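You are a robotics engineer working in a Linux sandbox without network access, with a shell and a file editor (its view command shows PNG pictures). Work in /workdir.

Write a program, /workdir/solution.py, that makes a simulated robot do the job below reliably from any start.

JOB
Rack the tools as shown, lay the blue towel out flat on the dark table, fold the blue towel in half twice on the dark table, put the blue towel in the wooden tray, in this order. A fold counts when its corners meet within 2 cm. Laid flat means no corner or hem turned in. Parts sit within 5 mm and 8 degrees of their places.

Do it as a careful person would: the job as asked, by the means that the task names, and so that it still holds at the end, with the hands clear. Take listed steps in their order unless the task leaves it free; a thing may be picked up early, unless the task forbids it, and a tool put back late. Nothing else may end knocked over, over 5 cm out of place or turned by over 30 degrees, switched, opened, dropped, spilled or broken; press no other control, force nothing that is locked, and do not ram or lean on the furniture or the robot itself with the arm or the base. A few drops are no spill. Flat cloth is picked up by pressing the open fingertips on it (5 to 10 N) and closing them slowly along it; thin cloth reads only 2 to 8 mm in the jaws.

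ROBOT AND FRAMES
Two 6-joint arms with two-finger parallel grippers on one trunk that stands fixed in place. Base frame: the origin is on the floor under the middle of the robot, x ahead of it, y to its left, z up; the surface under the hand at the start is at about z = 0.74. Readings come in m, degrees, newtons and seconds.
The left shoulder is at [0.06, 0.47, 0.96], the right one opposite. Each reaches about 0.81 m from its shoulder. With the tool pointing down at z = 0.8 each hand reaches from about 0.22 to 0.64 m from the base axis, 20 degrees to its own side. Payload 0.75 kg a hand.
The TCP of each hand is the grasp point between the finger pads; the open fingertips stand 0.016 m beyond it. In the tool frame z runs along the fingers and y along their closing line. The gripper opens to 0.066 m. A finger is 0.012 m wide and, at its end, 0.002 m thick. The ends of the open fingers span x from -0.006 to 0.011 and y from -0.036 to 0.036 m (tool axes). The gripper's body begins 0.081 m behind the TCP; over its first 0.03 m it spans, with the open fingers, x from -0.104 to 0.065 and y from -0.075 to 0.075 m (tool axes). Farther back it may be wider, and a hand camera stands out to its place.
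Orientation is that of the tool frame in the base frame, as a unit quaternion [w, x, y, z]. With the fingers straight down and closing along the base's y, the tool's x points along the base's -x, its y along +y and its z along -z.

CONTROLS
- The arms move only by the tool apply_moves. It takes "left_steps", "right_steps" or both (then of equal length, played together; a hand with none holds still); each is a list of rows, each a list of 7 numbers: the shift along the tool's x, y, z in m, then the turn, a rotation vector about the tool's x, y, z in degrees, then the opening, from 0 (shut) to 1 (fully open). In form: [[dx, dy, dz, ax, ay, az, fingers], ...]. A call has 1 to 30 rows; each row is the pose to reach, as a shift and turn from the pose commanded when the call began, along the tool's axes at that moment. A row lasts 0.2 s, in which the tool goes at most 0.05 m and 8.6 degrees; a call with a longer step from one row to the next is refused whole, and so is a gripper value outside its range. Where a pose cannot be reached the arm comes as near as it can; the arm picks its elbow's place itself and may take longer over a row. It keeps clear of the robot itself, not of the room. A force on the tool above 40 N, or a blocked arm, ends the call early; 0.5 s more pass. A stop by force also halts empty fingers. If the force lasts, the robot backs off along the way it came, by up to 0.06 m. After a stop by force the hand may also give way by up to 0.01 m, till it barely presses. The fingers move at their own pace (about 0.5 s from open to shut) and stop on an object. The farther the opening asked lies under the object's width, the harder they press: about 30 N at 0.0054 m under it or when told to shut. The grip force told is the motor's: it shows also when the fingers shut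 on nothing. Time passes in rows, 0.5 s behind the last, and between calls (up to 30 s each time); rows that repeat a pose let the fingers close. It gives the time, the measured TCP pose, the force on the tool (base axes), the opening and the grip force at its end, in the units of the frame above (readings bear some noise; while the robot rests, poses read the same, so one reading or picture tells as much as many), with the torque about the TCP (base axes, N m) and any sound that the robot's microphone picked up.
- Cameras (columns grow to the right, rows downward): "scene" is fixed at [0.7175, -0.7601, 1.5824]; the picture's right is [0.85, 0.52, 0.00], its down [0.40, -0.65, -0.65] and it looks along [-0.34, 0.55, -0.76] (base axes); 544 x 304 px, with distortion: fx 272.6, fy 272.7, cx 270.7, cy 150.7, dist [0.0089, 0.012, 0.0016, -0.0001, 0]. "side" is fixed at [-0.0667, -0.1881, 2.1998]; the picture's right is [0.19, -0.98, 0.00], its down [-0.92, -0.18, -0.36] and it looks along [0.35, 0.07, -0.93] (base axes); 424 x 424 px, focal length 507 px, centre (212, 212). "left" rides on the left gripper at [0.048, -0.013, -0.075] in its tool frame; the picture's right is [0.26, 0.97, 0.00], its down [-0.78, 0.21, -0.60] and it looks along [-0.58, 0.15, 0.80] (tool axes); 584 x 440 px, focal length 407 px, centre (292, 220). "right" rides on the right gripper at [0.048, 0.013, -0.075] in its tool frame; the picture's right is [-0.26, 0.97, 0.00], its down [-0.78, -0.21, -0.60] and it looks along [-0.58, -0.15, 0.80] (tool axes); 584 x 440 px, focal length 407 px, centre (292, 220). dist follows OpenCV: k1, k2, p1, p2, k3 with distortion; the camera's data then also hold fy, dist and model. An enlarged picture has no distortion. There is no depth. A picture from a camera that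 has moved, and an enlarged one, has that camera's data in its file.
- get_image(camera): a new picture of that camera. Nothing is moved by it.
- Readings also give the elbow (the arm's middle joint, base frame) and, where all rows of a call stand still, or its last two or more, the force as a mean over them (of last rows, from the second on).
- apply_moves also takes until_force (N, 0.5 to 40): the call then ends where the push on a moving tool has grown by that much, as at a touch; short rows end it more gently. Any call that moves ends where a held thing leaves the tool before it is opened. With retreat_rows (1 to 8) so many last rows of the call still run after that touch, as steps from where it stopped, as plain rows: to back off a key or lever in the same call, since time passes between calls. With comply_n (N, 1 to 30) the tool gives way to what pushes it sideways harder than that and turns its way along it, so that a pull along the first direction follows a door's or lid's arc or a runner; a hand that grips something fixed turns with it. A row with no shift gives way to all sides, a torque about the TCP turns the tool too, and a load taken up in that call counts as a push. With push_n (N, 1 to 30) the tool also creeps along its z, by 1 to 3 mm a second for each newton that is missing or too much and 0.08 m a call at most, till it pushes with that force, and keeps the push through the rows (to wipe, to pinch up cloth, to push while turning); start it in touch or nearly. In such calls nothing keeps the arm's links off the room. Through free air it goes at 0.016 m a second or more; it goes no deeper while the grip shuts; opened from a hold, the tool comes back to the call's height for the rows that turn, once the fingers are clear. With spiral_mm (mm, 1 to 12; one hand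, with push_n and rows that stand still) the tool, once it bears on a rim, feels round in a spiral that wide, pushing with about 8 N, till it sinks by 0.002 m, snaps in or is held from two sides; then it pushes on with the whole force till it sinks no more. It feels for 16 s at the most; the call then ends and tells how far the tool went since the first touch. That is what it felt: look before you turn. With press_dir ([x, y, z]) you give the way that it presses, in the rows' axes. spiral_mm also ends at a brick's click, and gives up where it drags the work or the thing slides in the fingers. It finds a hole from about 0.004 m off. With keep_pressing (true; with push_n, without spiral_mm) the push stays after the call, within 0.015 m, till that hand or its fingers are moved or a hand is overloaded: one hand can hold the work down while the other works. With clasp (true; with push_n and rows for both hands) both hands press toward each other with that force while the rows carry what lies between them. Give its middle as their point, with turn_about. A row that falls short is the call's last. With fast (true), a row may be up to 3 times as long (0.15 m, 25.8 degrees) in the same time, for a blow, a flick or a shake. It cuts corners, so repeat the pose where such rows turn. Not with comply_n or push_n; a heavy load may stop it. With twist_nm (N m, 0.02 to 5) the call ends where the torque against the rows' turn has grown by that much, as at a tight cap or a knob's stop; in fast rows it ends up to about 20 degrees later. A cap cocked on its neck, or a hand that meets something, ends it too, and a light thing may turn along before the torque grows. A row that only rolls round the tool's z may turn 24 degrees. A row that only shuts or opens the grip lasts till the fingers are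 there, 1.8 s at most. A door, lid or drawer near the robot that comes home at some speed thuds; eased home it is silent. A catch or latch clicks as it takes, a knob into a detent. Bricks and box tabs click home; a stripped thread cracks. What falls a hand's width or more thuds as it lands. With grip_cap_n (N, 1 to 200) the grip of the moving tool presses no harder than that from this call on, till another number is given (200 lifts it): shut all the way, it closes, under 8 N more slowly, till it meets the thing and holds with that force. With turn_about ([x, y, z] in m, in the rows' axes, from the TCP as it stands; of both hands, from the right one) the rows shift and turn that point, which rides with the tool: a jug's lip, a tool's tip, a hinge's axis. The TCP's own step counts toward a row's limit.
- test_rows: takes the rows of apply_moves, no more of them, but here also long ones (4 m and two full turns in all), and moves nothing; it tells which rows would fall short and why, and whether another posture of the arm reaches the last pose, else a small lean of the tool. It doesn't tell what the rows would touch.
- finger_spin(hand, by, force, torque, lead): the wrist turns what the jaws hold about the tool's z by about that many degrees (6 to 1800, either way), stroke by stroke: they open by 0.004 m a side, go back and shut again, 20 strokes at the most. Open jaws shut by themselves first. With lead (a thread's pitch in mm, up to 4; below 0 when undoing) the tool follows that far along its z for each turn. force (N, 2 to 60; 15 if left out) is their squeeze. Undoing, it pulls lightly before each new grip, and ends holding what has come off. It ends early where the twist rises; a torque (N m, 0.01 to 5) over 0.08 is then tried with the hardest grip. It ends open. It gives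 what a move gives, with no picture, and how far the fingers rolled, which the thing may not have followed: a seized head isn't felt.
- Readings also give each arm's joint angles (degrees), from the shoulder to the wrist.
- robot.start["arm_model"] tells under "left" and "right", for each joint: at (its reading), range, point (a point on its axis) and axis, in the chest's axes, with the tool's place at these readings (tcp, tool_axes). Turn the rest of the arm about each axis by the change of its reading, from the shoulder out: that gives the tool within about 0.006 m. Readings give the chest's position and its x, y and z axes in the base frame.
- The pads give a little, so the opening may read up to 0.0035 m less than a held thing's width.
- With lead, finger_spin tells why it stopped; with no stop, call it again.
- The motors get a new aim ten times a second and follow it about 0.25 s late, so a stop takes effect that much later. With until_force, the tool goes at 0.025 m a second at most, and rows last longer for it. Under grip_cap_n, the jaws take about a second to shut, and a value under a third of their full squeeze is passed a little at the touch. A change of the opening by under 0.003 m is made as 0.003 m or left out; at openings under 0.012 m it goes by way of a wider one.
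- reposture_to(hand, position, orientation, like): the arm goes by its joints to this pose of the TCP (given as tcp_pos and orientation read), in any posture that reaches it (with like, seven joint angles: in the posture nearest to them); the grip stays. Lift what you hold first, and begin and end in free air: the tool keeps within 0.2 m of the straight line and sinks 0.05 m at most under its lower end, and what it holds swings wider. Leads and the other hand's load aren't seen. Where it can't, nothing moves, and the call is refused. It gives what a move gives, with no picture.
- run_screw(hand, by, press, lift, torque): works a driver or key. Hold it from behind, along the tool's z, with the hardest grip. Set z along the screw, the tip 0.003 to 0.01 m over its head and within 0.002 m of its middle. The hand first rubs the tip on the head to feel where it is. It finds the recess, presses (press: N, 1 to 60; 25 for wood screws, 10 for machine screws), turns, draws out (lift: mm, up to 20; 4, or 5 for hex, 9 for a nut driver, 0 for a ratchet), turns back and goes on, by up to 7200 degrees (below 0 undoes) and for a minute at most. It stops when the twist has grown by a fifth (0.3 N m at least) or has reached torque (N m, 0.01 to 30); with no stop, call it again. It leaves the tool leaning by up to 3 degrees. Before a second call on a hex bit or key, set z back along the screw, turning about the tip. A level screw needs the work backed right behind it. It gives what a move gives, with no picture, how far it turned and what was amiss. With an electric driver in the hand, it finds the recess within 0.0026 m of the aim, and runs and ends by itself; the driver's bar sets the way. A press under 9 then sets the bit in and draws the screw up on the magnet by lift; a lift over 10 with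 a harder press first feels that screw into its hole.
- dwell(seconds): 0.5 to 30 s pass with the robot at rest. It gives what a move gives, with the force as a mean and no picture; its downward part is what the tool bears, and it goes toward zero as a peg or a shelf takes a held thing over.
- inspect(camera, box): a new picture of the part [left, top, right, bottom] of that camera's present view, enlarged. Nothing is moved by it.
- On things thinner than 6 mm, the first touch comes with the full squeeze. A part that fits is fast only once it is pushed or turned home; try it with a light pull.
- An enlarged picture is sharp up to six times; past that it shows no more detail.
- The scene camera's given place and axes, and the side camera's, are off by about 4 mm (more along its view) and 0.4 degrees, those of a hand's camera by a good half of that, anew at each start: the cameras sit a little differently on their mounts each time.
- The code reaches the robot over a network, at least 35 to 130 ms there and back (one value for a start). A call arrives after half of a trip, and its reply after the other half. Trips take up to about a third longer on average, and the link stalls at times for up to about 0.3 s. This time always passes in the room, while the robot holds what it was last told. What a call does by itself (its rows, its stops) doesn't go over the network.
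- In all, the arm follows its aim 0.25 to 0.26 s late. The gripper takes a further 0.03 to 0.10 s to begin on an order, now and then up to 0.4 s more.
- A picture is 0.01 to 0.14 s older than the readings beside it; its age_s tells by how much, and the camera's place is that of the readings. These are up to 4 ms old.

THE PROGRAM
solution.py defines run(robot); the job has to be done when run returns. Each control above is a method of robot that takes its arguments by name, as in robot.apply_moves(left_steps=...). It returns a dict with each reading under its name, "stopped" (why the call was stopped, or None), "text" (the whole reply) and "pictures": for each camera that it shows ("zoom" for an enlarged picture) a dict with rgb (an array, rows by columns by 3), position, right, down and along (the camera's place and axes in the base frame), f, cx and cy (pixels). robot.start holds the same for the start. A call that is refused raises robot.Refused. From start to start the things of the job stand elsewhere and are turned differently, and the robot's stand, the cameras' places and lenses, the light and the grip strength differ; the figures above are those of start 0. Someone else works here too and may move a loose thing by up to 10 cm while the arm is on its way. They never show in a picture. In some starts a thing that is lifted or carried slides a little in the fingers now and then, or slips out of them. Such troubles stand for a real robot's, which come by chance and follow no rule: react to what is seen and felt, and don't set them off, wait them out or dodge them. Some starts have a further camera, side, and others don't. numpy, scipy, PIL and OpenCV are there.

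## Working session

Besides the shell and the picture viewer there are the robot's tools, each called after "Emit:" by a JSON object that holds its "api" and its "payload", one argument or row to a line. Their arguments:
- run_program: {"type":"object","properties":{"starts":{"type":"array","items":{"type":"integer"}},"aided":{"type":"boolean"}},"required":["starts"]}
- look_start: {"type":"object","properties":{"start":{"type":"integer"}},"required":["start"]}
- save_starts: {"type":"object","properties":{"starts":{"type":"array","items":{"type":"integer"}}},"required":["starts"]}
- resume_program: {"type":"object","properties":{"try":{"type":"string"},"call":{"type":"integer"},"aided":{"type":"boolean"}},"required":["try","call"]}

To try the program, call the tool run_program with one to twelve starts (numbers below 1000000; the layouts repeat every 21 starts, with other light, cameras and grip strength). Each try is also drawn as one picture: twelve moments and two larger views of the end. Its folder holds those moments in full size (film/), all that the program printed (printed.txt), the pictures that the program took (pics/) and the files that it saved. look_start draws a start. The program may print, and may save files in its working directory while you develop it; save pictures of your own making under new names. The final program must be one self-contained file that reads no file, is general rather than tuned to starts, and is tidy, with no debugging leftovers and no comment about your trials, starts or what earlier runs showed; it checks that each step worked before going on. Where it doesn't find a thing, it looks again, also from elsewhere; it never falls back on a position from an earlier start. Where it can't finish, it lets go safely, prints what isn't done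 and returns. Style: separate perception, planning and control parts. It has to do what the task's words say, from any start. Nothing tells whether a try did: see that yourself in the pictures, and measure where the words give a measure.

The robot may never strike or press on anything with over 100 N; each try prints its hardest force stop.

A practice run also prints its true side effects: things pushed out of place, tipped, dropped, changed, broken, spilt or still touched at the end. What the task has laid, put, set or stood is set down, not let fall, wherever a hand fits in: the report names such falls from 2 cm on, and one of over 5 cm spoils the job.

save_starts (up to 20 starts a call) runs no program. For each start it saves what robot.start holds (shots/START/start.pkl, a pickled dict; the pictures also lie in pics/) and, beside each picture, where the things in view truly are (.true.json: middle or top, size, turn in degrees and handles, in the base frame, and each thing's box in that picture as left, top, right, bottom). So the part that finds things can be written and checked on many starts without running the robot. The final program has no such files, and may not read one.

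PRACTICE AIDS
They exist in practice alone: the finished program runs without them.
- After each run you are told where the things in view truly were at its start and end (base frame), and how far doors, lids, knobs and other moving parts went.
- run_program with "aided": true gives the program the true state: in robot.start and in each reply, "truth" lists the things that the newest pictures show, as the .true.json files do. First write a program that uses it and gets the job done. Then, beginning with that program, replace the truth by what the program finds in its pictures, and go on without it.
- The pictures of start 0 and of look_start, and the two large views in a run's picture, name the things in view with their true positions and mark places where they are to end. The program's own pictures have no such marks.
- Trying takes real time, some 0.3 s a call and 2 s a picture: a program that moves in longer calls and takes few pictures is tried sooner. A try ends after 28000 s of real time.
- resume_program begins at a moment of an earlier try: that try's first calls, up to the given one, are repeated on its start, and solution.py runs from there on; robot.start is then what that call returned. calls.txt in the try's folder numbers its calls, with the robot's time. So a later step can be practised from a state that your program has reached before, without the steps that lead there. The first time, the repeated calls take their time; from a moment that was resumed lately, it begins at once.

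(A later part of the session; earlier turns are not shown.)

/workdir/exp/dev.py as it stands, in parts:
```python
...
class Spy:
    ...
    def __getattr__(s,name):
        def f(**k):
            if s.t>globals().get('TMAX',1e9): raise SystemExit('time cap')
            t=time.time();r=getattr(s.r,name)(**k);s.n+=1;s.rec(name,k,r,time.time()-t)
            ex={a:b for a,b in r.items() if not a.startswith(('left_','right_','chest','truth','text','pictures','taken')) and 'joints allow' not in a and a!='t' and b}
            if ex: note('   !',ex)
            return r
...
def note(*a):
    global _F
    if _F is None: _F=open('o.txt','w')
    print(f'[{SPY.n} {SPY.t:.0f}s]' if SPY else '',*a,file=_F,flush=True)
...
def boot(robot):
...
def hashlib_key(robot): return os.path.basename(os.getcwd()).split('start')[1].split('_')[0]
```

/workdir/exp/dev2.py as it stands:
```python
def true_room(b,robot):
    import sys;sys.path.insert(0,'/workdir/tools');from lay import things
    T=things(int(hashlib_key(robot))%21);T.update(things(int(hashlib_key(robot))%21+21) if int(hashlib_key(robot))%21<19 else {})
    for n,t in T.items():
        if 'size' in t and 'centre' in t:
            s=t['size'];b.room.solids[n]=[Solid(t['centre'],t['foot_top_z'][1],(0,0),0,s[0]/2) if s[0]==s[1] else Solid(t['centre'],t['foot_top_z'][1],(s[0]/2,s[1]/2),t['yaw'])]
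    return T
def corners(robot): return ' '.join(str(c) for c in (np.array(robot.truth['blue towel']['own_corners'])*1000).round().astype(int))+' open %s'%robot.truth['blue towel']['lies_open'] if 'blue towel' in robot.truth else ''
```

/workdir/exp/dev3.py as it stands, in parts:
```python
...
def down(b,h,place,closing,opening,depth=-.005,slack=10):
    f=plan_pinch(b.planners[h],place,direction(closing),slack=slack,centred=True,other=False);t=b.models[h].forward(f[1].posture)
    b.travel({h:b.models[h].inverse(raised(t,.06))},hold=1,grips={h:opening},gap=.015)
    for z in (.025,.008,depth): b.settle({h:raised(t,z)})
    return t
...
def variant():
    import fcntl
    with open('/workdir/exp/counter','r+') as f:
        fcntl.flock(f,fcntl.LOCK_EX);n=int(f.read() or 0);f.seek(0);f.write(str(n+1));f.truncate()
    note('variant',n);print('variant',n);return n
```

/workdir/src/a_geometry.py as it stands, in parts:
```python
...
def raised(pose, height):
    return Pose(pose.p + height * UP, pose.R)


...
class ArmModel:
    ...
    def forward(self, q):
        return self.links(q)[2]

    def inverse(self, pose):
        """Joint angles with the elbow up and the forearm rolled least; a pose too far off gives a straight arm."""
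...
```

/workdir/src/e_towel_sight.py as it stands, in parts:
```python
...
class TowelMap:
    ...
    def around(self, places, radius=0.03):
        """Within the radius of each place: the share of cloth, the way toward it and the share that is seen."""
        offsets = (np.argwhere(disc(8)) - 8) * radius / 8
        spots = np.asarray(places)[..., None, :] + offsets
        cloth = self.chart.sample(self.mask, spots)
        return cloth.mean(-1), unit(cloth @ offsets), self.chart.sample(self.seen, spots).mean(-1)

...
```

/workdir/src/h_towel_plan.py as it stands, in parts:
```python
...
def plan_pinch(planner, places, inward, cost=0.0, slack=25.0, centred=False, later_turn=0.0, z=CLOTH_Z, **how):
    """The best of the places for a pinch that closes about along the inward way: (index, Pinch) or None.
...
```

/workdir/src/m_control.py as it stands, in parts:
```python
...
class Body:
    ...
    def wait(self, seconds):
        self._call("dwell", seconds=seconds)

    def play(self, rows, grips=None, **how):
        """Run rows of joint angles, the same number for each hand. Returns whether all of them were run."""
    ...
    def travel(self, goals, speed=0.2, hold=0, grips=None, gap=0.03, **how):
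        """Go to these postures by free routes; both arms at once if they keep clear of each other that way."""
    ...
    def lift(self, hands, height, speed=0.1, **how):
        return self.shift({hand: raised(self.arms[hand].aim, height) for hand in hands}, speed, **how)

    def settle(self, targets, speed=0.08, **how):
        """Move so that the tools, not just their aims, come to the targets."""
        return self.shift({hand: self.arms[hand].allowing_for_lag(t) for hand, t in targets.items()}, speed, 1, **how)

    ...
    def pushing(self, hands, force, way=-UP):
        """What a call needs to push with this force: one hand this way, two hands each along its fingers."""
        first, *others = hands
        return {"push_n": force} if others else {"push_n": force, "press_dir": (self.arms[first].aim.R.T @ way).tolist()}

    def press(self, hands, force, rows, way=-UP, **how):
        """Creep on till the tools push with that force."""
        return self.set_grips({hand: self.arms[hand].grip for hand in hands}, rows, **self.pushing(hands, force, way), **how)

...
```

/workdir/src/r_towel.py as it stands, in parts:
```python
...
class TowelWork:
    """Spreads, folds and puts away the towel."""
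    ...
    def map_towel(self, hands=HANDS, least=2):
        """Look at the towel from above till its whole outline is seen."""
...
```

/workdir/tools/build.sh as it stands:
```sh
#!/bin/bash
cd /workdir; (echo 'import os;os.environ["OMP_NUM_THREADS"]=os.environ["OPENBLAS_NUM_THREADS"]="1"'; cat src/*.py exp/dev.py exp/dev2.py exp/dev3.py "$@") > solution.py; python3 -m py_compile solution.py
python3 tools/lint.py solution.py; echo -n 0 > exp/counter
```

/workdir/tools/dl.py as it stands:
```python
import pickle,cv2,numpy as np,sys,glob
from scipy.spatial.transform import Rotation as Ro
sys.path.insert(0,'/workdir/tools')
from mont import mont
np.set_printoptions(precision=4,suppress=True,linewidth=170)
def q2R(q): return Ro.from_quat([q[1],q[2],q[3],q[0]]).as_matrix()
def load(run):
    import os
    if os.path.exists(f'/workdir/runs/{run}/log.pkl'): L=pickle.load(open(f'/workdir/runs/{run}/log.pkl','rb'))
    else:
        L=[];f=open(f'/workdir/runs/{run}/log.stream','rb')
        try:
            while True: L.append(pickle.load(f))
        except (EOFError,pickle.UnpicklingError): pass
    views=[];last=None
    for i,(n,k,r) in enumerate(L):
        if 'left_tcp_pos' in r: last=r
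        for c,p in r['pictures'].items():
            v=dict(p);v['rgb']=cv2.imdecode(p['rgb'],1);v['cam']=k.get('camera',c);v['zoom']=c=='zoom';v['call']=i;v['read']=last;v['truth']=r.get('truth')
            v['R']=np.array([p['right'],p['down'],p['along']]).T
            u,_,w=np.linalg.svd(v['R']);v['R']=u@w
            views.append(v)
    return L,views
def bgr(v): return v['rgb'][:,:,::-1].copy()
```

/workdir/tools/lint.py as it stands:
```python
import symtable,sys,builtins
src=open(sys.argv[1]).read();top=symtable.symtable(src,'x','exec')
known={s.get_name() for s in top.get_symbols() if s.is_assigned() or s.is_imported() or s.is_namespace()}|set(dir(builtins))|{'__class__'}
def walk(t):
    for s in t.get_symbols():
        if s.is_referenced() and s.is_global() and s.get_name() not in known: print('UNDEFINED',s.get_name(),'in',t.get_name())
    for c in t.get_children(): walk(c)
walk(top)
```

```bash
cd /workdir && cat tools/lib.py | head -60; cat > /tmp/b.py <<'E'
import sys,pickle
sys.path.insert(0,'/workdir/tools')
def stream(run):
    f=open(f'/workdir/runs/{run}/log.stream','rb')
    while 1:
        try: yield pickle.load(f)
        except EOFError: return
run=sys.argv[1];a,b=map(int,sys.argv[2:4])
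for i,(n,k,d) in enumerate(stream(run)):
    if a<=i<=b and n!='get_image':
        g={h:[round(r[6]*66,1) for r in k[h+'_steps']] for h in('left','right') if h+'_steps' in k}
        g={h:(v if len(set(v))>1 else f'{v[0]}x{len(v)}') for h,v in g.items()}
        print(i,n,d['t'],g,k.get('push_n',''),'L',d['left_gripper_width'],d['left_finger_force'],'R',d['right_gripper_width'],d['right_finger_force'])
E
python3 /tmp/b.py 016_start35 10 62
```

```text
import sys,glob,os
os.environ.setdefault('OMP_NUM_THREADS','1');os.environ.setdefault('OPENBLAS_NUM_THREADS','1')
sys.path.insert(0,'/workdir/tools')
from dl import *
for f in sorted(glob.glob('/workdir/src/*.py')): exec(compile(open(f).read(),f,'exec'))
def start_of(L):
    s=dict(L[0][2]);s['pictures']={c:{**p,'rgb':cv2.imdecode(p['rgb'],1)} for c,p in s['pictures'].items()};return s
def models_of(L):
    s=start_of(L);return {h:ArmModel(h,s) for h in HANDS}
def mkview(v,models):
    h=v['cam'];V=View(v,models.get(h),v['read'][h+'_gripper_width'] if h in HANDS else 0);V.call=v['call'];V.cam=h;V.truth=v.get('truth');V.read=v['read'];return V

def allviews(run,cams=HANDS):
    L,V=load(run);M=models_of(L)
    e=[r['errors'] for _,_,r in L if 'errors' in r]
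    if e:
        for h in HANDS: M[h].errors=e[-1][h]
    elif os.path.exists(f'/workdir/runs/{run}/cal.pkl'):
        for h,x in pickle.load(open(f'/workdir/runs/{run}/cal.pkl','rb')).items(): M[h].errors=x
    return L,M,{v['call']:mkview(v,M) for v in V if v['cam'] in cams and v['call']>0 and not v['zoom']}
def tr(v,name):
    for t in v.truth or []:
        if t['name']==name and 'top' not in t: return t
def up(im): return np.ascontiguousarray(im[::-1,::-1,::-1] if im.ndim==3 else im[::-1,::-1])
10 apply_moves 16.8 {'right': '40.0x2'}  L 0.0661 0.1 R 0.0398 0.1
11 apply_moves 18.1 {'right': '40.0x4'} 8.0 L 0.0661 0.0 R 0.0398 0.0
12 apply_moves 20.5 {'right': [34.4, 28.8, 23.2, 17.6, 12.0, 0.0, 0.0, 0.0, 0.0]} 8.0 L 0.0661 0.1 R 0.0034 5.0
13 apply_moves 23.7 {'right': '0.0x13'}  L 0.0661 0.1 R 0.0031 5.5
15 apply_moves 28.6 {'right': '0.0x21'}  L 0.0661 0.1 R 0.0031 5.1
16 apply_moves 29.6 {'right': '0.0x2'}  L 0.0661 0.1 R 0.0031 5.5
17 apply_moves 31.7 {'right': '0.0x7'}  L 0.0661 0.2 R 0.0031 5.4
18 apply_moves 35.7 {'right': '0.0x17'}  L 0.0661 0.2 R 0.0031 5.5
19 apply_moves 36.9 {'right': '0.0x3'}  L 0.0661 0.1 R 0.0031 5.6
20 apply_moves 39.7 {'left': '66.0x11'}  L 0.0661 0.1 R 0.0031 5.9
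22 apply_moves 42.7 {'left': '66.0x11'}  L 0.0661 0.1 R 0.0031 5.0
24 apply_moves 46.2 {'left': '66.0x13'}  L 0.0661 0.1 R 0.0031 5.7
26 apply_moves 48.0 {'left': '40.0x6'}  L 0.04 0.1 R 0.0031 5.2
27 apply_moves 49.2 {'left': '40.0x3'}  L 0.04 0.1 R 0.0031 5.4
28 apply_moves 50.4 {'left': '40.0x2'}  L 0.04 0.0 R 0.0031 5.2
29 apply_moves 51.8 {'left': '40.0x4'} 8.0 L 0.0398 0.1 R 0.0031 5.0
30 apply_moves 54.2 {'left': [34.4, 28.8, 23.2, 17.6, 12.0, 0.0, 0.0, 0.0, 0.0]} 8.0 L 0.0022 4.6 R 0.0031 5.7
31 apply_moves 55.7 {'left': '0.0x4', 'right': '0.0x4'}  L 0.0022 4.1 R 0.0031 5.2
32 apply_moves 58.2 {'left': '0.0x9', 'right': '0.0x9'}  L 0.0022 4.9 R 0.0031 5.3
33 apply_moves 62.6 {'left': '0.0x19', 'right': '0.0x19'}  L 0.0022 4.1 R 0.0028 4.8
35 apply_moves 64.9 {'left': '0.0x8', 'right': '0.0x8'}  L 0.0022 4.3 R 0.0028 4.6
36 apply_moves 66.9 {'left': '0.0x7', 'right': '0.0x7'}  L 0.0022 4.2 R 0.0028 4.4
37 apply_moves 70.1 {'left': '0.0x13', 'right': '0.0x13'}  L 0.0022 4.4 R 0.0028 4.6
38 apply_moves 71.2 {'left': '0.0x3', 'right': '0.0x3'}  L 0.0022 4.5 R 0.0025 4.3
40 apply_moves 72.3 {'right': '25.0x1'}  L 0.0022 4.5 R 0.0246 0.1
41 apply_moves 74.4 {'right': '25.0x7'}  L 0.0022 4.8 R 0.0246 0.0
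42 reposture_to 75.2 {}  L 0.0022 4.3 R 0.0246 0.1
43 apply_moves 78.0 {'right': '66.0x11'}  L 0.0022 4.0 R 0.0658 0.0
45 apply_moves 81.3 {'right': '66.0x12'}  L 0.0022 4.2 R 0.0658 0.1
47 apply_moves 83.0 {'right': '40.0x5'}  L 0.0022 4.3 R 0.0398 0.0
48 apply_moves 84.1 {'right': '40.0x3'}  L 0.0022 4.7 R 0.0398 0.1
49 apply_moves 85.1 {'right': '40.0x2'}  L 0.0022 4.0 R 0.0395 0.1
50 apply_moves 86.5 {'right': '40.0x4'} 8.0 L 0.0022 5.0 R 0.0395 0.1
51 apply_moves 88.9 {'right': [34.4, 28.8, 23.2, 17.6, 12.0, 0.0, 0.0, 0.0, 0.0]} 8.0 L 0.0022 4.0 R 0.0031 2.3
52 apply_moves 90.8 {'left': '0.0x4', 'right': '0.0x4'}  L 0.0022 5.0 R 0.0022 20.1
53 apply_moves 93.4 {'left': '0.0x10', 'right': '0.0x10'}  L 0.0022 4.6 R 0.0022 19.8
54 apply_moves 96.4 {'left': '0.0x12', 'right': '0.0x12'}  L 0.002 4.3 R 0.0022 19.5
56 apply_moves 97.9 {'left': '0.0x4', 'right': '0.0x4'}  L 0.002 3.9 R 0.0022 20.1
57 apply_moves 99.4 {'left': '0.0x4', 'right': '0.0x4'}  L 0.0022 4.2 R 0.0022 19.7
58 apply_moves 103.2 {'left': '0.0x16', 'right': '0.0x16'}  L 0.0022 3.8 R 0.0022 19.9
59 apply_moves 104.4 {'left': '0.0x3', 'right': '0.0x3'}  L 0.0022 3.9 R 0.0022 20.5
61 apply_moves 105.5 {'left': '0.0x2', 'right': '0.0x2'}  L 0.0022 4.1 R 0.0022 20.0
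62 apply_moves 106.6 {'left': '0.0x3', 'right': '0.0x3'} 5.0 L 0.0022 4.6 R 0.0022 20.5
```

```bash
cd /workdir && cat > exp/g1.py <<'E'
TMAX=400
def main(robot):
    b,_=boot(robot);T=true_room(b,robot);h='right'
    down(b,h,np.array([.45,-.05]),90.,.04,depth=-.001)
    a=b.arms[h];v=int(hashlib_key(robot))
    def rows(g,**k):
        b.play({h:np.tile(a.command,(len(g),1))},{h:np.array(g)/1000.},**k)
    P=lambda: b.pushing([h],8.)
    R=[34.4,28.8,23.2,17.6,12.]
    seqs={'A plain0':lambda:rows([0]),
      'B plainramp,0':lambda:(rows(R),rows([0])),
      'C pushramp,plain0':lambda:(rows(R,**P()),rows([0])),
      'D pushramp,push0':lambda:(rows(R,**P()),rows([0,0],**P())),
      'E now':lambda:rows(R+[0]*4,**P()),
      'F push0':lambda:rows([0,0,0],**P()),
      'G cap30':lambda:(rows([0,0],grip_cap_n=30,**P())),
      'H cap7,200':lambda:(rows([0,0],grip_cap_n=7,**P()),rows([0],grip_cap_n=200)),
      'I plain ramp+0':lambda:rows(R+[0]*2)}
    for n,f in seqs.items():
        out=[]
        for _ in range(4):
            t=robot.t;f();out.append((a.width,a.squeeze,round(robot.t-t,1)));b.wait(.5);out.append(a.squeeze);rows([40],grip_cap_n=200)
        note(n,out)
E
tools/build.sh exp/g1.py
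```

```text
UNDEFINED WIPE_DRAW in hang_and_draw
```

Emit:
{"api": "run_program", "payload": {
  "starts": [5]
}}

```text
start 5: the program ran to its end; ended at 169 s after 128 calls; force stops 5, the hardest at 40 N; side effects: none; picture: runs/017_start5/film.png
truly, at the start (base frame, m): tool stand middle [0.597, 0.318, 0.766], turned -91.0 degrees; small shaker middle [0.485, 0.576, 0.789], turned 4.0 degrees; copper jigger middle [0.478, 0.213, 0.776], turned 84.0 degrees; walnut muddler middle [0.361, 0.4, 0.816], turned -65.0 degrees; short bar spoon middle [0.304, 0.413, 0.757], turned -87.0 degrees; strainer top middle [0.469, 0.411, 0.764], turned 60.0 degrees; shaker cap middle [0.407, 0.491, 0.751], turned 174.0 degrees; blue towel middle [0.644, -0.284, 0.76], its own corners [[0.679, -0.314, 0.741], [0.74, -0.245, 0.741], [0.662, -0.233, 0.786], [0.547, -0.405, 0.742]], 23% lying open; dark table top [0.63, 0.0, 0.74], turned -90.0 degrees; wooden tray top [0.386, -0.382, 0.746], turned -87.0 degrees; spoon rest middle [0.304, 0.418, 0.748], turned -87.0 degrees
truly, at the end (base frame, m): tool stand middle [0.597, 0.318, 0.766], turned -91.0 degrees; small shaker middle [0.485, 0.576, 0.789], turned 4.0 degrees; copper jigger middle [0.478, 0.213, 0.776], turned 84.0 degrees; walnut muddler middle [0.361, 0.4, 0.816], turned -65.0 degrees; short bar spoon middle [0.304, 0.413, 0.757], turned -87.0 degrees; strainer top middle [0.469, 0.411, 0.764], turned 60.0 degrees; shaker cap middle [0.407, 0.491, 0.751], turned 174.0 degrees; blue towel middle [0.644, -0.284, 0.76], its own corners [[0.679, -0.314, 0.741], [0.74, -0.245, 0.741], [0.662, -0.233, 0.786], [0.547, -0.405, 0.742]], 23% lying open; dark table top [0.63, 0.0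, 0.74], turned -90.0 degrees; wooden tray top [0.386, -0.382, 0.746], turned -87.0 degrees; wooden tray middle [0.386, -0.382, 0.755], turned -87.0 degrees; spoon rest middle [0.304, 0.418, 0.748], turned -87.0 degrees
wall 203 cpu 0
```

```bash
cd /workdir && cat runs/017_start5/o.txt | cut -c1-200
```

```text
[11 14s]    ! {'stopped': 'stopped in row 1 (right hand): the force on the tool passed its limit at 40 N (the readings are from after the stop); the commanded pose is now the measured one', 'stops so 
[12 15s]    ! {'stops so far': '1, the hardest at 40 N'}
[13 16s]    ! {'stops so far': '1, the hardest at 40 N'}
[14 17s]    ! {'stops so far': '1, the hardest at 40 N'}
[15 18s]    ! {'stops so far': '1, the hardest at 40 N'}
[16 19s]    ! {'stops so far': '1, the hardest at 40 N'}
[16 19s] A plain0 [(0.0, 26.2, 1.0), 25.9, (0.0, 25.8, 1.0), 25.2, (0.0, 0.0, 0.9), 0.1, (0.0, 25.8, 1.0), 25.3]
[17 20s]    ! {'stops so far': '1, the hardest at 40 N'}
[18 22s]    ! {'stops so far': '1, the hardest at 40 N'}
[19 23s]    ! {'stops so far': '1, the hardest at 40 N'}
[20 24s]    ! {'stops so far': '1, the hardest at 40 N'}
[21 25s]    ! {'stops so far': '1, the hardest at 40 N'}
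[22 26s]    ! {'stops so far': '1, the hardest at 40 N'}
[23 27s]    ! {'stops so far': '1, the hardest at 40 N'}
[24 28s]    ! {'stops so far': '1, the hardest at 40 N'}
[25 30s]    ! {'stops so far': '1, the hardest at 40 N'}
[26 31s]    ! {'stops so far': '1, the hardest at 40 N'}
[27 32s]    ! {'stops so far': '1, the hardest at 40 N'}
[28 33s]    ! {'stops so far': '1, the hardest at 40 N'}
[29 35s]    ! {'stops so far': '1, the hardest at 40 N'}
[30 36s]    ! {'stops so far': '1, the hardest at 40 N'}
[31 37s]    ! {'stops so far': '1, the hardest at 40 N'}
[32 38s]    ! {'stops so far': '1, the hardest at 40 N'}
[32 38s] B plainramp,0 [(0.0, 25.8, 2.8), 26.1, (0.0, 25.3, 2.8), 25.7, (0.0, 25.9, 2.8), 26.3, (0.0, 25.3, 2.7), 26.1]
[33 40s]    ! {'stops so far': '1, the hardest at 40 N'}
[34 40s]    ! {'stops so far': '1, the hardest at 40 N'}
[35 42s]    ! {'stops so far': '1, the hardest at 40 N'}
[36 42s]    ! {'stops so far': '1, the hardest at 40 N'}
[37 44s]    ! {'stops so far': '1, the hardest at 40 N'}
[38 45s]    ! {'stops so far': '1, the hardest at 40 N'}
[39 46s]    ! {'stops so far': '1, the hardest at 40 N'}
[40 48s]    ! {'stops so far': '1, the hardest at 40 N'}
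[41 49s]    ! {'stops so far': '1, the hardest at 40 N'}
[42 50s]    ! {'stops so far': '1, the hardest at 40 N'}
[43 51s]    ! {'stops so far': '1, the hardest at 40 N'}
[44 52s]    ! {'stops so far': '1, the hardest at 40 N'}
[45 54s]    ! {'stops so far': '1, the hardest at 40 N'}
[46 55s]    ! {'stops so far': '1, the hardest at 40 N'}
[47 56s]    ! {'stops so far': '1, the hardest at 40 N'}
[48 57s]    ! {'stops so far': '1, the hardest at 40 N'}
[48 57s] C pushramp,plain0 [(0.0, 25.2, 2.4), 26.0, (0.0, 24.5, 2.8), 25.0, (0.0, 24.7, 2.7), 25.2, (0.0, 25.9, 2.7), 25.6]
[49 59s]    ! {'stops so far': '1, the hardest at 40 N'}
[50 60s]    ! {'stops so far': '1, the hardest at 40 N'}
[51 61s]    ! {'stops so far': '1, the hardest at 40 N'}
[52 62s]    ! {'stops so far': '1, the hardest at 40 N'}
[53 64s]    ! {'stops so far': '1, the hardest at 40 N'}
[54 65s]    ! {'stops so far': '1, the hardest at 40 N'}
[55 66s]    ! {'stops so far': '1, the hardest at 40 N'}
[56 67s]    ! {'stops so far': '1, the hardest at 40 N'}
[57 69s]    ! {'stops so far': '1, the hardest at 40 N'}
[58 70s]    ! {'stops so far': '1, the hardest at 40 N'}
[59 71s]    ! {'stops so far': '1, the hardest at 40 N'}
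[60 72s]    ! {'stops so far': '1, the hardest at 40 N'}
[61 74s]    ! {'stops so far': '1, the hardest at 40 N'}
[62 75s]    ! {'stops so far': '1, the hardest at 40 N'}
[63 76s]    ! {'stops so far': '1, the hardest at 40 N'}
[64 77s]    ! {'stops so far': '1, the hardest at 40 N'}
[64 77s] D pushramp,push0 [(0.0, 25.7, 3.0), 26.0, (0.0, 26.0, 2.8), 25.7, (0.0, 26.1, 3.0), 26.2, (0.0, 25.6, 3.1), 25.8]
[65 80s]    ! {'stops so far': '1, the hardest at 40 N'}
[66 81s]    ! {'stops so far': '1, the hardest at 40 N'}
[67 82s]    ! {'stops so far': '1, the hardest at 40 N'}
[68 84s]    ! {'stops so far': '1, the hardest at 40 N'}
[69 86s]    ! {'stops so far': '1, the hardest at 40 N'}
[70 86s]    ! {'stops so far': '1, the hardest at 40 N'}
[71 89s]    ! {'stops so far': '1, the hardest at 40 N'}
[72 90s]    ! {'stops so far': '1, the hardest at 40 N'}
[73 91s]    ! {'stops so far': '1, the hardest at 40 N'}
[74 94s]    ! {'stops so far': '1, the hardest at 40 N'}
[75 95s]    ! {'stops so far': '1, the hardest at 40 N'}
[76 96s]    ! {'stops so far': '1, the hardest at 40 N'}
[76 96s] E now [(0.0, 26.2, 2.4), 25.9, (0.0, 26.3, 2.6), 25.6, (0.0, 25.7, 2.4), 26.1, (0.0, 22.5, 2.6), 22.3]
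[77 96s]    ! {'stopped': 'stopped in row 1 (right hand): the force on the tool passed its limit at 40 N (the readings are from after the stop); the commanded pose is now the measured one', 'stops so 
[78 98s]    ! {'stops so far': '2, the hardest at 40 N'}
[79 98s]    ! {'stops so far': '2, the hardest at 40 N'}
[80 100s]    ! {'stops so far': '2, the hardest at 40 N'}
[81 101s]    ! {'stops so far': '2, the hardest at 40 N'}
[82 102s]    ! {'stops so far': '2, the hardest at 40 N'}
[83 103s]    ! {'stopped': 'stopped in row 1 (right hand): the force on the tool passed its limit at 40 N (the readings are from after the stop); the commanded pose is now the measured one', 'stops so
[84 104s]    ! {'stops so far': '3, the hardest at 40 N'}
[85 105s]    ! {'stops so far': '3, the hardest at 40 N'}
[86 107s]    ! {'stops so far': '3, the hardest at 40 N'}
[87 108s]    ! {'stops so far': '3, the hardest at 40 N'}
[88 109s]    ! {'stops so far': '3, the hardest at 40 N'}
[88 109s] F push0 [(0.0, 0.1, 0.9), 0.1, (0.0, 25.3, 1.4), 25.5, (0.005, 0.0, 0.9), 0.1, (0.0, 25.7, 1.4), 26.2]
[89 110s]    ! {'stops so far': '3, the hardest at 40 N'}
[90 111s]    ! {'stops so far': '3, the hardest at 40 N'}
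[91 112s]    ! {'stops so far': '3, the hardest at 40 N'}
[92 113s]    ! {'stopped': 'stopped in row 1 (right hand): the force on the tool passed its limit at 40 N (the readings are from after the stop); the commanded pose is now the measured one', 'stops so
[93 114s]    ! {'stops so far': '4, the hardest at 40 N'}
[94 115s]    ! {'stops so far': '4, the hardest at 40 N'}
[95 117s]    ! {'stops so far': '4, the hardest at 40 N'}
[96 118s]    ! {'stops so far': '4, the hardest at 40 N'}
[97 119s]    ! {'stops so far': '4, the hardest at 40 N'}
[98 120s]    ! {'stops so far': '4, the hardest at 40 N'}
[99 121s]    ! {'stops so far': '4, the hardest at 40 N'}
[100 122s]    ! {'stops so far': '4, the hardest at 40 N'}
[100 122s] G cap30 [(0.0, 23.9, 1.2), 24.3, (0.0, 0.0, 0.9), 0.1, (0.0, 25.8, 1.3), 26.0, (0.0, 25.6, 1.2), 25.5]
[101 126s]    ! {'stops so far': '4, the hardest at 40 N'}
[102 127s]    ! {'stops so far': '4, the hardest at 40 N'}
[103 128s]    ! {'stops so far': '4, the hardest at 40 N'}
[104 129s]    ! {'stops so far': '4, the hardest at 40 N'}
[105 133s]    ! {'stops so far': '4, the hardest at 40 N'}
[106 134s]    ! {'stops so far': '4, the hardest at 40 N'}
[107 135s]    ! {'stops so far': '4, the hardest at 40 N'}
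[108 136s]    ! {'stops so far': '4, the hardest at 40 N'}
[109 140s]    ! {'stops so far': '4, the hardest at 40 N'}
[110 141s]    ! {'stops so far': '4, the hardest at 40 N'}
[111 142s]    ! {'stops so far': '4, the hardest at 40 N'}
[112 143s]    ! {'stops so far': '4, the hardest at 40 N'}
[113 148s]    ! {'stops so far': '4, the hardest at 40 N'}
[114 149s]    ! {'stops so far': '4, the hardest at 40 N'}
[115 150s]    ! {'stops so far': '4, the hardest at 40 N'}
[116 151s]    ! {'stops so far': '4, the hardest at 40 N'}
[116 151s] H cap7,200 [(0.0, 6.1, 5.2), 6.0, (0.0, 0.3, 4.8), 0.3, (0.0, 0.5, 4.9), 0.7, (0.0, 5.1, 5.6), 5.0]
[117 153s]    ! {'stops so far': '4, the hardest at 40 N'}
[118 154s]    ! {'stops so far': '4, the hardest at 40 N'}
[119 155s]    ! {'stops so far': '4, the hardest at 40 N'}
[120 158s]    ! {'stops so far': '4, the hardest at 40 N'}
[121 159s]    ! {'stops so far': '4, the hardest at 40 N'}
[122 160s]    ! {'stops so far': '4, the hardest at 40 N'}
[123 163s]    ! {'stops so far': '4, the hardest at 40 N'}
[124 164s]    ! {'stops so far': '4, the hardest at 40 N'}
[125 166s]    ! {'stops so far': '4, the hardest at 40 N'}
[126 167s]    ! {'stopped': 'stopped in row 6 (right hand): the force on the tool passed its limit at 40 N (the readings are from after the stop); the commanded pose is now the measured one', 'stops s
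[127 168s]    ! {'stops so far': '5, the hardest at 40 N'}
[128 169s]    ! {'stops so far': '5, the hardest at 40 N'}
[128 169s] I plain ramp+0 [(0.0, 25.1, 2.2), 25.2, (0.0, 25.9, 3.2), 25.9, (0.0, 23.5, 3.2), 23.9, (0.002, 0.0, 1.8), 0.0]
```

```bash
cd /workdir && grep -E "pinched|pressed" runs/016_start35/o.txt | sed -E 's/ +/ /g; s/pressed \[[^]]*\]/pressed/' | cut -c1-140 | head -12
sed -i "s/if not a.startswith(('left_','right_','chest','truth','text','pictures','taken'))/if not a.startswith(('left_','right_','chest','truth','text','pictures','taken','stops so','stopped in'))/" exp/dev.py
cat > exp/g1.py <<'E'
TMAX=130;WIPE_DRAW=0
def main(robot):
    b,_=boot(robot);T=true_room(b,robot);h='right';W=TowelWork(b,np.array(T['blue towel']['centre'][:2]));v=variant()
    towel=W.map_towel(['right'],1)
    a=b.arms[h]
    def rows(g,**k):
        b.play({h:np.tile(a.command,(len(g),1))+np.outer(np.arange(len(g))%2,np.eye(6)[5])*.6},{h:np.array(g)/1000.},**k)
    P=lambda: b.pushing([h],8.)
    R=[34.4,28.8,23.2,17.6,12.]
    def say(): out.append('%.1f/%.0f'%(a.width*1e3,a.squeeze))
    seqs=[lambda:(rows(R,**P()),rows([0])),
      lambda:(rows(R,**P()),rows([0,0],**P())),
      lambda:(rows(R[:-1],**P()),rows([0,0],**P())),
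      lambda:(rows(R+[0]*3,**P()),say(),rows([9],**P()),rows([0,0],**P())),
      lambda:rows([0,0,0,0],grip_cap_n=24,**P()),
      lambda:(rows(R,**P()),rows([0,0],grip_cap_n=24,**P())),
      lambda:(rows(R+[0]*3,**P()),say(),rows([0],grip_cap_n=24)),
      lambda:(rows(R+[8,4,0,0,0],**P()),say(),rows([1]),say(),rows([0]))]
    rim=towel.outline[::6];share,inward,_=towel.around(rim)
    f=plan_pinch(b.planners[h],rim+.03*inward,inward,12*share,centred=True,other=False);t=b.models[h].forward(f[1].posture)
    b.travel({h:b.models[h].inverse(raised(t,.05))},hold=1,grips={h:.04},gap=.015)
    while 1:
        out=[]
        for z in (.01,-.001): b.settle({h:raised(t,z)})
        b.press([h],8.,3);seqs[v]();say();b.lift([h],.035);say();note(*out)
        b.settle({h:raised(t,-.001)});b.press([h],5.,2);rows([12,20,30,40],grip_cap_n=200,**b.pushing([h],5.));b.lift([h],.04)
E
tools/build.sh exp/g1.py
```

```text
[11 18s] pressed right pos [ 632.4 -295.1 762.3] lag [3. 6.2 3. ] F [-4.8 -1.3 8.9] w 0.0398 0.0
[12 20s] pinched right pos [ 639.6 -282.9 762. ] lag [ 5.3 -1. 3. ] F [-7.9 -4. 10.1] w 0.0034 5.0
[29 52s] pressed left pos [321.7 -1.3 758.2] lag [ 2.8 -1.3 3. ] F [-3. 5.4 8.8] w 0.0398 0.1
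[30 54s] pinched left pos [333.5 -3.9 758.3] lag [-5. -7.6 3. ] F [-5.1 5.1 9.4] w 0.0022 4.6
[50 86s] pressed right pos [384.3 -28.4 759. ] lag [-3. -1.5 3. ] F [-4.3 -5.4 8.5] w 0.0395 0.1
[51 89s] pinched right pos [400.8 -17.2 759.3] lag [-4.9 1.8 3. ] F [-5.8 -7.1 10. ] w 0.0031 2.3
[82 140s] pressed left pos [559.8 227.1 757.4] lag [-1.4 0.8 3. ] F [-4.3 2. 8.8] w 0.0398 0.1
[82 140s] pressed right pos [ 544.4 -100.1 759.9] lag [-3.2 -2.7 1.8] F [-5.6 -4.3 8. ] w 0.0398 0.4
[83 142s] pinched left pos [555.5 221.8 757.4] lag [ 8. 10. 3.] F [ 7. -1.2 9.3] w 0.0031 5.0
[83 142s] pinched right pos [540.5 -88.5 759.7] lag [ 6. -6.1 3.3] F [-1.6 -3.4 10. ] w 0.0028 4.1
[118 204s] pressed left pos [533.2 233.7 757.3] lag [-3.3 -0.7 3. ] F [-4. 1.8 9. ] w 0.0398 0.0
[118 204s] pressed right pos [521.7 0.9 760.4] lag [-3.5 -2. 0.7] F [-4.7 -5.1 6.4] w 0.04 0.1
```

Emit:
{"api": "run_program", "payload": {
  "starts": [5,26,14,35,4,25,47,56],
  "aided": true
}}

```text
start 5: the program ran to its end; ended at 132 s after 78 calls; force stops 0; side effects: bar towel is still touched; picture: runs/018_start5/film.png
truly, at the start (base frame, m): tool stand middle [0.597, 0.318, 0.766], turned -91.0 degrees; small shaker middle [0.485, 0.576, 0.789], turned 4.0 degrees; copper jigger middle [0.478, 0.213, 0.776], turned 84.0 degrees; walnut muddler middle [0.361, 0.4, 0.816], turned -65.0 degrees; short bar spoon middle [0.304, 0.413, 0.757], turned -87.0 degrees; strainer top middle [0.469, 0.411, 0.764], turned 60.0 degrees; shaker cap middle [0.407, 0.491, 0.751], turned 174.0 degrees; blue towel middle [0.644, -0.284, 0.76], its own corners [[0.679, -0.314, 0.741], [0.74, -0.245, 0.741], [0.662, -0.233, 0.786], [0.547, -0.405, 0.742]], 23% lying open; dark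 table top [0.63, 0.0, 0.74], turned -90.0 degrees; wooden tray top [0.386, -0.382, 0.746], turned -87.0 degrees; spoon rest middle [0.304, 0.418, 0.748], turned -87.0 degrees
truly, at the end (base frame, m): tool stand middle [0.597, 0.318, 0.766], turned -91.0 degrees; small shaker middle [0.485, 0.576, 0.789], turned 4.0 degrees; copper jigger middle [0.478, 0.213, 0.776], turned 84.0 degrees; walnut muddler middle [0.361, 0.4, 0.816], turned -65.0 degrees; short bar spoon middle [0.304, 0.413, 0.757], turned -87.0 degrees; strainer top middle [0.469, 0.411, 0.764], turned 60.0 degrees; shaker cap middle [0.407, 0.491, 0.751], turned 174.0 degrees; blue towel middle [0.634, -0.306, 0.758], its own corners [[0.678, -0.314, 0.741], [0.735, -0.24, 0.741], [0.641, -0.283, 0.788], [0.57, -0.393, 0.741]], 25% lying open; dark table top [0.63, 0.0, 0.74], turned -90.0 degrees; wooden tray top [0.386, -0.382, 0.746], turned -87.0 degrees; wooden tray middle [0.386, -0.382, 0.755], turned -87.0 degrees; spoon rest middle [0.304, 0.418, 0.748], turned -87.0 degrees
variant 0
wall 455 cpu 1

start 26: the program ran to its end; ended at 131 s after 86 calls; force stops 0; side effects: bar towel is still touched; picture: runs/018_start26/film.png
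truly, at the start (base frame, m): tool stand middle [0.597, 0.318, 0.766], turned -91.0 degrees; small shaker middle [0.485, 0.576, 0.789], turned 4.0 degrees; copper jigger middle [0.478, 0.213, 0.776], turned 84.0 degrees; walnut muddler middle [0.361, 0.4, 0.816], turned -65.0 degrees; short bar spoon middle [0.304, 0.413, 0.757], turned -87.0 degrees; strainer top middle [0.469, 0.411, 0.764], turned 60.0 degrees; shaker cap middle [0.407, 0.491, 0.751], turned 174.0 degrees; blue towel middle [0.644, -0.284, 0.76], its own corners [[0.679, -0.314, 0.741], [0.74, -0.245, 0.741], [0.662, -0.233, 0.786], [0.547, -0.405, 0.742]], 23% lying open; dark table top [0.63, 0.0, 0.74], turned -90.0 degrees; wooden tray top [0.386, -0.382, 0.746], turned -87.0 degrees; wooden tray middle [0.386, -0.382, 0.755], turned -87.0 degrees; spoon rest middle [0.304, 0.418, 0.748], turned -87.0 degrees
truly, at the end (base frame, m): tool stand middle [0.597, 0.318, 0.766], turned -91.0 degrees; small shaker middle [0.485, 0.576, 0.789], turned 4.0 degrees; copper jigger middle [0.478, 0.213, 0.776], turned 84.0 degrees; walnut muddler middle [0.361, 0.4, 0.816], turned -65.0 degrees; short bar spoon middle [0.304, 0.413, 0.757], turned -87.0 degrees; strainer top middle [0.469, 0.411, 0.764], turned 60.0 degrees; shaker cap middle [0.407, 0.491, 0.751], turned 174.0 degrees; blue towel middle [0.633, -0.303, 0.757], its own corners [[0.678, -0.314, 0.741], [0.734, -0.239, 0.741], [0.647, -0.281, 0.788], [0.539, -0.418, 0.751]], 27% lying open; dark table top [0.63, 0.0, 0.74], turned -90.0 degrees; wooden tray top [0.386, -0.382, 0.746], turned -87.0 degrees; wooden tray middle [0.386, -0.382, 0.755], turned -87.0 degrees; spoon rest middle [0.304, 0.418, 0.748], turned -87.0 degrees
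variant 2
wall 463 cpu 1

start 14: the program ran to its end; ended at 133 s after 78 calls; force stops 0; side effects: bar towel is still touched; picture: runs/018_start14/film.png
truly, at the start (base frame, m): tool stand middle [0.61, 0.401, 0.766], turned 94.0 degrees; small shaker middle [0.394, 0.551, 0.789], turned 128.0 degrees; copper jigger middle [0.36, 0.415, 0.776], turned -30.0 degrees; walnut muddler middle [0.629, 0.554, 0.816], turned -174.0 degrees; short bar spoon middle [0.285, 0.378, 0.757], turned -90.0 degrees; strainer top middle [0.457, 0.412, 0.764], turned -64.0 degrees; shaker cap middle [0.456, 0.268, 0.751], turned 134.0 degrees; blue towel middle [0.626, -0.235, 0.76], its own corners [[0.631, -0.317, 0.744], [0.729, -0.297, 0.741], [0.647, -0.231, 0.798], [0.505, -0.257, 0.741]], 23% lying open; dark table top [0.63, 0.1, 0.74], turned -90.0 degrees; wooden tray top [0.372, -0.237, 0.746], turned -88.0 degrees; wooden tray middle [0.372, -0.237, 0.755], turned -88.0 degrees; spoon rest middle [0.285, 0.382, 0.748], turned -90.0 degrees
truly, at the end (base frame, m): tool stand middle [0.61, 0.401, 0.766], turned 94.0 degrees; small shaker middle [0.394, 0.551, 0.789], turned 128.0 degrees; copper jigger middle [0.36, 0.415, 0.776], turned -30.0 degrees; walnut muddler middle [0.629, 0.554, 0.816], turned -174.0 degrees; short bar spoon middle [0.285, 0.378, 0.757], turned -90.0 degrees; strainer top middle [0.457, 0.412, 0.764], turned -64.0 degrees; shaker cap middle [0.456, 0.268, 0.751], turned 134.0 degrees; blue towel middle [0.622, -0.242, 0.755], its own corners [[0.636, -0.321, 0.741], [0.729, -0.296, 0.741], [0.675, -0.342, 0.754], [0.538, -0.255, 0.74]], 26% lying open; dark table top [0.63, 0.1, 0.74], turned -90.0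 degrees; wooden tray top [0.372, -0.237, 0.746], turned -88.0 degrees; wooden tray middle [0.372, -0.237, 0.755], turned -88.0 degrees; spoon rest middle [0.285, 0.382, 0.748], turned -90.0 degrees
variant 5
wall 439 cpu 1

start 35: the program ran to its end; ended at 130 s after 72 calls; force stops 0; side effects: bar towel is still touched; picture: runs/018_start35/film.png
truly, at the start (base frame, m): tool stand middle [0.61, 0.401, 0.766], turned 94.0 degrees; small shaker middle [0.394, 0.551, 0.789], turned 128.0 degrees; copper jigger middle [0.361, 0.415, 0.776], turned -30.0 degrees; walnut muddler middle [0.629, 0.554, 0.816], turned -174.0 degrees; short bar spoon middle [0.285, 0.377, 0.757], turned -90.0 degrees; strainer top middle [0.457, 0.412, 0.764], turned -64.0 degrees; shaker cap middle [0.456, 0.268, 0.751], turned 134.0 degrees; blue towel middle [0.626, -0.236, 0.76], its own corners [[0.63, -0.317, 0.744], [0.729, -0.297, 0.741], [0.647, -0.232, 0.798], [0.505, -0.258, 0.741]], 23% lying open; dark table top [0.63, 0.1, 0.74], turned -90.0 degrees; wooden tray top [0.372, -0.237, 0.746], turned -88.0 degrees; wooden tray middle [0.372, -0.237, 0.755], turned -88.0 degrees; spoon rest middle [0.285, 0.382, 0.748], turned -90.0 degrees
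truly, at the end (base frame, m): tool stand middle [0.61, 0.401, 0.766], turned 94.0 degrees; small shaker middle [0.394, 0.551, 0.789], turned 128.0 degrees; copper jigger middle [0.361, 0.415, 0.776], turned -30.0 degrees; walnut muddler middle [0.629, 0.554, 0.816], turned -174.0 degrees; short bar spoon middle [0.285, 0.377, 0.757], turned -90.0 degrees; strainer top middle [0.457, 0.412, 0.764], turned -64.0 degrees; shaker cap middle [0.456, 0.268, 0.751], turned 134.0 degrees; blue towel middle [0.619, -0.241, 0.757], its own corners [[0.633, -0.319, 0.742], [0.729, -0.297, 0.741], [0.651, -0.353, 0.763], [0.514, -0.258, 0.74]], 26% lying open; dark table top [0.63, 0.1, 0.74], turned -90.0 degrees; wooden tray top [0.372, -0.237, 0.746], turned -88.0 degrees; wooden tray middle [0.372, -0.237, 0.755], turned -88.0 degrees; spoon rest middle [0.285, 0.382, 0.748], turned -90.0 degrees
variant 7
wall 395 cpu 1

start 4: the program ran to its end; ended at 131 s after 85 calls; force stops 0; side effects: bar towel is still touched; picture: runs/018_start4/film.png
truly, at the start (base frame, m): tool stand middle [0.583, 0.441, 0.766], turned 70.0 degrees; small shaker middle [0.453, 0.499, 0.789], turned -90.0 degrees; copper jigger middle [0.37, 0.49, 0.776], turned -103.0 degrees; walnut muddler middle [0.312, 0.558, 0.816], turned -27.0 degrees; short bar spoon middle [0.292, 0.31, 0.757], turned -90.0 degrees; strainer top middle [0.447, 0.381, 0.764], turned 92.0 degrees; shaker cap middle [0.551, 0.163, 0.751], turned 43.0 degrees; blue towel middle [0.629, -0.228, 0.762], its own corners [[0.642, -0.298, 0.748], [0.732, -0.254, 0.741], [0.711, -0.175, 0.741], [0.541, -0.28, 0.741]], 20% lying open; dark table top [0.63, 0.05, 0.74], turned -90.0 degrees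; wooden tray top [0.367, -0.27, 0.746], turned -90.0 degrees; spoon rest middle [0.292, 0.315, 0.748], turned -90.0 degrees; wooden tray middle [0.367, -0.27, 0.755], turned -90.0 degrees
truly, at the end (base frame, m): tool stand middle [0.583, 0.441, 0.766], turned 70.0 degrees; small shaker middle [0.453, 0.499, 0.789], turned -90.0 degrees; copper jigger middle [0.37, 0.49, 0.776], turned -103.0 degrees; walnut muddler middle [0.312, 0.558, 0.816], turned -27.0 degrees; short bar spoon middle [0.292, 0.31, 0.757], turned -90.0 degrees; strainer top middle [0.447, 0.381, 0.764], turned 92.0 degrees; shaker cap middle [0.551, 0.163, 0.751], turned 43.0 degrees; blue towel middle [0.617, -0.234, 0.757], its own corners [[0.645, -0.303, 0.745], [0.728, -0.25, 0.743], [0.701, -0.186, 0.748], [0.532, -0.249, 0.743]], 20% lying open; dark table top [0.63, 0.05, 0.74], turned -90.0 degrees; wooden tray top [0.367, -0.27, 0.746], turned -90.0 degrees; wooden tray middle [0.367, -0.27, 0.755], turned -90.0 degrees; spoon rest middle [0.292, 0.315, 0.748], turned -90.0 degrees
variant 1
wall 458 cpu 1

start 25: the program ran to its end; ended at 131 s after 71 calls; force stops 0; side effects: bar towel is still touched; picture: runs/018_start25/film.png
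truly, at the start (base frame, m): tool stand middle [0.583, 0.441, 0.766], turned 70.0 degrees; small shaker middle [0.453, 0.499, 0.789], turned -90.0 degrees; copper jigger middle [0.37, 0.49, 0.776], turned -103.0 degrees; walnut muddler middle [0.312, 0.558, 0.816], turned -27.0 degrees; short bar spoon middle [0.292, 0.31, 0.757], turned -90.0 degrees; strainer top middle [0.447, 0.381, 0.764], turned 92.0 degrees; shaker cap middle [0.551, 0.163, 0.751], turned 43.0 degrees; blue towel middle [0.629, -0.228, 0.762], its own corners [[0.642, -0.298, 0.748], [0.732, -0.254, 0.741], [0.711, -0.175, 0.741], [0.541, -0.28, 0.741]], 20% lying open; dark table top [0.63, 0.05, 0.74], turned -90.0 degrees; wooden tray top [0.367, -0.27, 0.746], turned -90.0 degrees; spoon rest middle [0.292, 0.315, 0.748], turned -90.0 degrees; wooden tray middle [0.367, -0.27, 0.755], turned -90.0 degrees
truly, at the end (base frame, m): tool stand middle [0.583, 0.441, 0.766], turned 70.0 degrees; small shaker middle [0.453, 0.499, 0.789], turned -90.0 degrees; copper jigger middle [0.37, 0.49, 0.776], turned -103.0 degrees; walnut muddler middle [0.312, 0.558, 0.816], turned -27.0 degrees; short bar spoon middle [0.292, 0.31, 0.757], turned -90.0 degrees; strainer top middle [0.447, 0.381, 0.764], turned 92.0 degrees; shaker cap middle [0.551, 0.163, 0.751], turned 43.0 degrees; blue towel middle [0.62, -0.234, 0.756], its own corners [[0.644, -0.301, 0.747], [0.729, -0.251, 0.741], [0.699, -0.181, 0.743], [0.502, -0.291, 0.743]], 20% lying open; dark table top [0.63, 0.05, 0.74], turned -90.0 degrees; wooden tray top [0.367, -0.27, 0.746], turned -90.0 degrees; wooden tray middle [0.367, -0.27, 0.755], turned -90.0 degrees; spoon rest middle [0.292, 0.315, 0.748], turned -90.0 degrees
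variant 3
wall 481 cpu 1

start 47: the program ran to its end; ended at 131 s after 97 calls; force stops 0; side effects: bar towel is still touched; picture: runs/018_start47/film.png
truly, at the start (base frame, m): tool stand middle [0.597, 0.318, 0.766], turned -91.0 degrees; small shaker middle [0.485, 0.576, 0.789], turned 4.0 degrees; copper jigger middle [0.478, 0.213, 0.776], turned 84.0 degrees; walnut muddler middle [0.361, 0.4, 0.816], turned -65.0 degrees; short bar spoon middle [0.304, 0.413, 0.757], turned -87.0 degrees; strainer top middle [0.469, 0.411, 0.764], turned 60.0 degrees; shaker cap middle [0.407, 0.491, 0.751], turned 174.0 degrees; blue towel middle [0.644, -0.284, 0.76], its own corners [[0.679, -0.314, 0.741], [0.74, -0.245, 0.741], [0.662, -0.233, 0.786], [0.547, -0.405, 0.742]], 23% lying open; dark table top [0.63, 0.0, 0.74], turned -90.0 degrees; wooden tray top [0.386, -0.382, 0.746], turned -87.0 degrees; wooden tray middle [0.386, -0.382, 0.755], turned -87.0 degrees; spoon rest middle [0.304, 0.418, 0.748], turned -87.0 degrees
truly, at the end (base frame, m): tool stand middle [0.597, 0.318, 0.766], turned -91.0 degrees; small shaker middle [0.485, 0.576, 0.789], turned 4.0 degrees; copper jigger middle [0.478, 0.213, 0.776], turned 84.0 degrees; walnut muddler middle [0.361, 0.4, 0.816], turned -65.0 degrees; short bar spoon middle [0.304, 0.413, 0.757], turned -87.0 degrees; strainer top middle [0.469, 0.411, 0.764], turned 60.0 degrees; shaker cap middle [0.407, 0.491, 0.751], turned 174.0 degrees; blue towel middle [0.644, -0.288, 0.758], its own corners [[0.678, -0.313, 0.741], [0.74, -0.245, 0.741], [0.665, -0.243, 0.788], [0.55, -0.394, 0.741]], 24% lying open; dark table top [0.63, 0.0, 0.74], turned -90.0 degrees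; wooden tray top [0.386, -0.382, 0.746], turned -87.0 degrees; wooden tray middle [0.386, -0.382, 0.755], turned -87.0 degrees; spoon rest middle [0.304, 0.418, 0.748], turned -87.0 degrees
variant 6
wall 399 cpu 1

start 56: the program ran to its end; ended at 132 s after 88 calls; force stops 0; side effects: bar towel is still touched; picture: runs/018_start56/film.png
truly, at the start (base frame, m): tool stand middle [0.61, 0.401, 0.766], turned 94.0 degrees; small shaker middle [0.394, 0.551, 0.789], turned 128.0 degrees; copper jigger middle [0.361, 0.415, 0.776], turned -30.0 degrees; walnut muddler middle [0.629, 0.554, 0.816], turned -174.0 degrees; short bar spoon middle [0.285, 0.377, 0.757], turned -90.0 degrees; strainer top middle [0.457, 0.412, 0.764], turned -64.0 degrees; shaker cap middle [0.456, 0.268, 0.751], turned 134.0 degrees; blue towel middle [0.626, -0.236, 0.76], its own corners [[0.63, -0.317, 0.744], [0.729, -0.297, 0.741], [0.647, -0.232, 0.798], [0.505, -0.258, 0.741]], 23% lying open; dark table top [0.63, 0.1, 0.74], turned -90.0 degrees; wooden tray top [0.372, -0.237, 0.746], turned -88.0 degrees; spoon rest middle [0.285, 0.382, 0.748], turned -90.0 degrees; wooden tray middle [0.372, -0.237, 0.755], turned -88.0 degrees
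truly, at the end (base frame, m): tool stand middle [0.61, 0.401, 0.766], turned 94.0 degrees; small shaker middle [0.394, 0.551, 0.789], turned 128.0 degrees; copper jigger middle [0.361, 0.415, 0.776], turned -30.0 degrees; walnut muddler middle [0.629, 0.554, 0.816], turned -174.0 degrees; short bar spoon middle [0.285, 0.377, 0.757], turned -90.0 degrees; strainer top middle [0.457, 0.412, 0.764], turned -64.0 degrees; shaker cap middle [0.456, 0.268, 0.751], turned 134.0 degrees; blue towel middle [0.62, -0.241, 0.756], its own corners [[0.635, -0.32, 0.742], [0.729, -0.297, 0.741], [0.662, -0.336, 0.75], [0.499, -0.25, 0.749]], 27% lying open; dark table top [0.63, 0.1, 0.74], turned -90.0 degrees; wooden tray middle [0.372, -0.237, 0.755], turned -88.0 degrees; spoon rest middle [0.285, 0.382, 0.748], turned -90.0 degrees
variant 4
wall 410 cpu 1
```

```bash
cd /workdir && for s in 5 26 14 35 4 25 47 56; do sed -E 's/^\[[^]]*\] //' runs/018_start$s/o.txt | cut -c1-90 | tr '\n' '|'; echo; done
```

```text
variant 0|3.2/7 2.8/6|2.8/6 2.8/6|3.6/4 2.3/32|3.1/16 3.0/16|2.8/32 2.8/33|3.4/12 3.2/11|3.7/11 3.6/11|time cap|
variant 2|3.2/7 2.9/6|2.9/10 2.9/9|2.5/10 2.5/10|2.5/24 2.5/24|2.9/24 2.9/24|4.0/5 3.2/4|   ! {'stopped': 'stopped in row 4 (right hand): the held thing left the tool; the command|2.9/11 2.9/12|3.2/24 3.2/24|time cap|
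variant 5|   ! {'stopped': 'stopped in row 5 (right hand): the held thing left the tool; the command|9.3/18 7.2/22|3.2/10 2.6/8|3.8/8 2.6/4|2.9/26 2.6/26|3.8/6 3.8/6|3.2/6 2.6/4|2.0/26 2.0/26|time cap|
variant 7|4.5/7 4.5/7 4.5/6 2.8/4|2.5/8 2.5/8 2.5/8 2.5/8|3.6/12 3.6/12 3.6/13 2.5/10|2.5/17 2.5/16 2.5/16 2.5/16|3.1/5 3.1/4 3.1/5 2.8/4|2.8/6 2.8/6 2.8/7 2.8/6|time cap|
variant 1|3.8/7 3.6/6|2.9/12 2.9/12|4.4/5 2.1/33|3.0/10 2.9/9|2.5/32 2.5/33|2.7/34 2.5/33|2.9/8 2.7/7|3.0/6 2.7/4|time cap|
variant 3|2.8/4 2.5/25 2.2/25|2.5/9 2.5/12 2.5/11|4.2/9 2.2/25 2.2/25|4.5/7 2.5/11 2.2/11|3.6/10 3.1/25 2.5/25|3.1/6 2.2/25 2.2/25|time cap|
variant 6|2.9/10 2.2/30 2.2/30|3.6/5 2.2/30 2.2/30|2.5/9 2.2/30 2.2/30|2.9/4 2.2/30 2.2/30|2.5/30 2.5/30 2.5/29|2.5/26 2.5/26 2.5/26|2.2/16 2.2/30 2.2/30|2.5/9 2.2/30 2.2/30|0.0/23 0.0/24 0.0/23|time cap|
variant 4|2.5/20 2.5/20|2.5/20 2.5/20|2.2/20 2.2/20|3.1/21 3.1/20|2.5/21 2.5/20|2.8/20 2.8/21|4.8/19 4.8/20|4.5/20 4.5/20|3.1/21 3.1/21|time cap|
```

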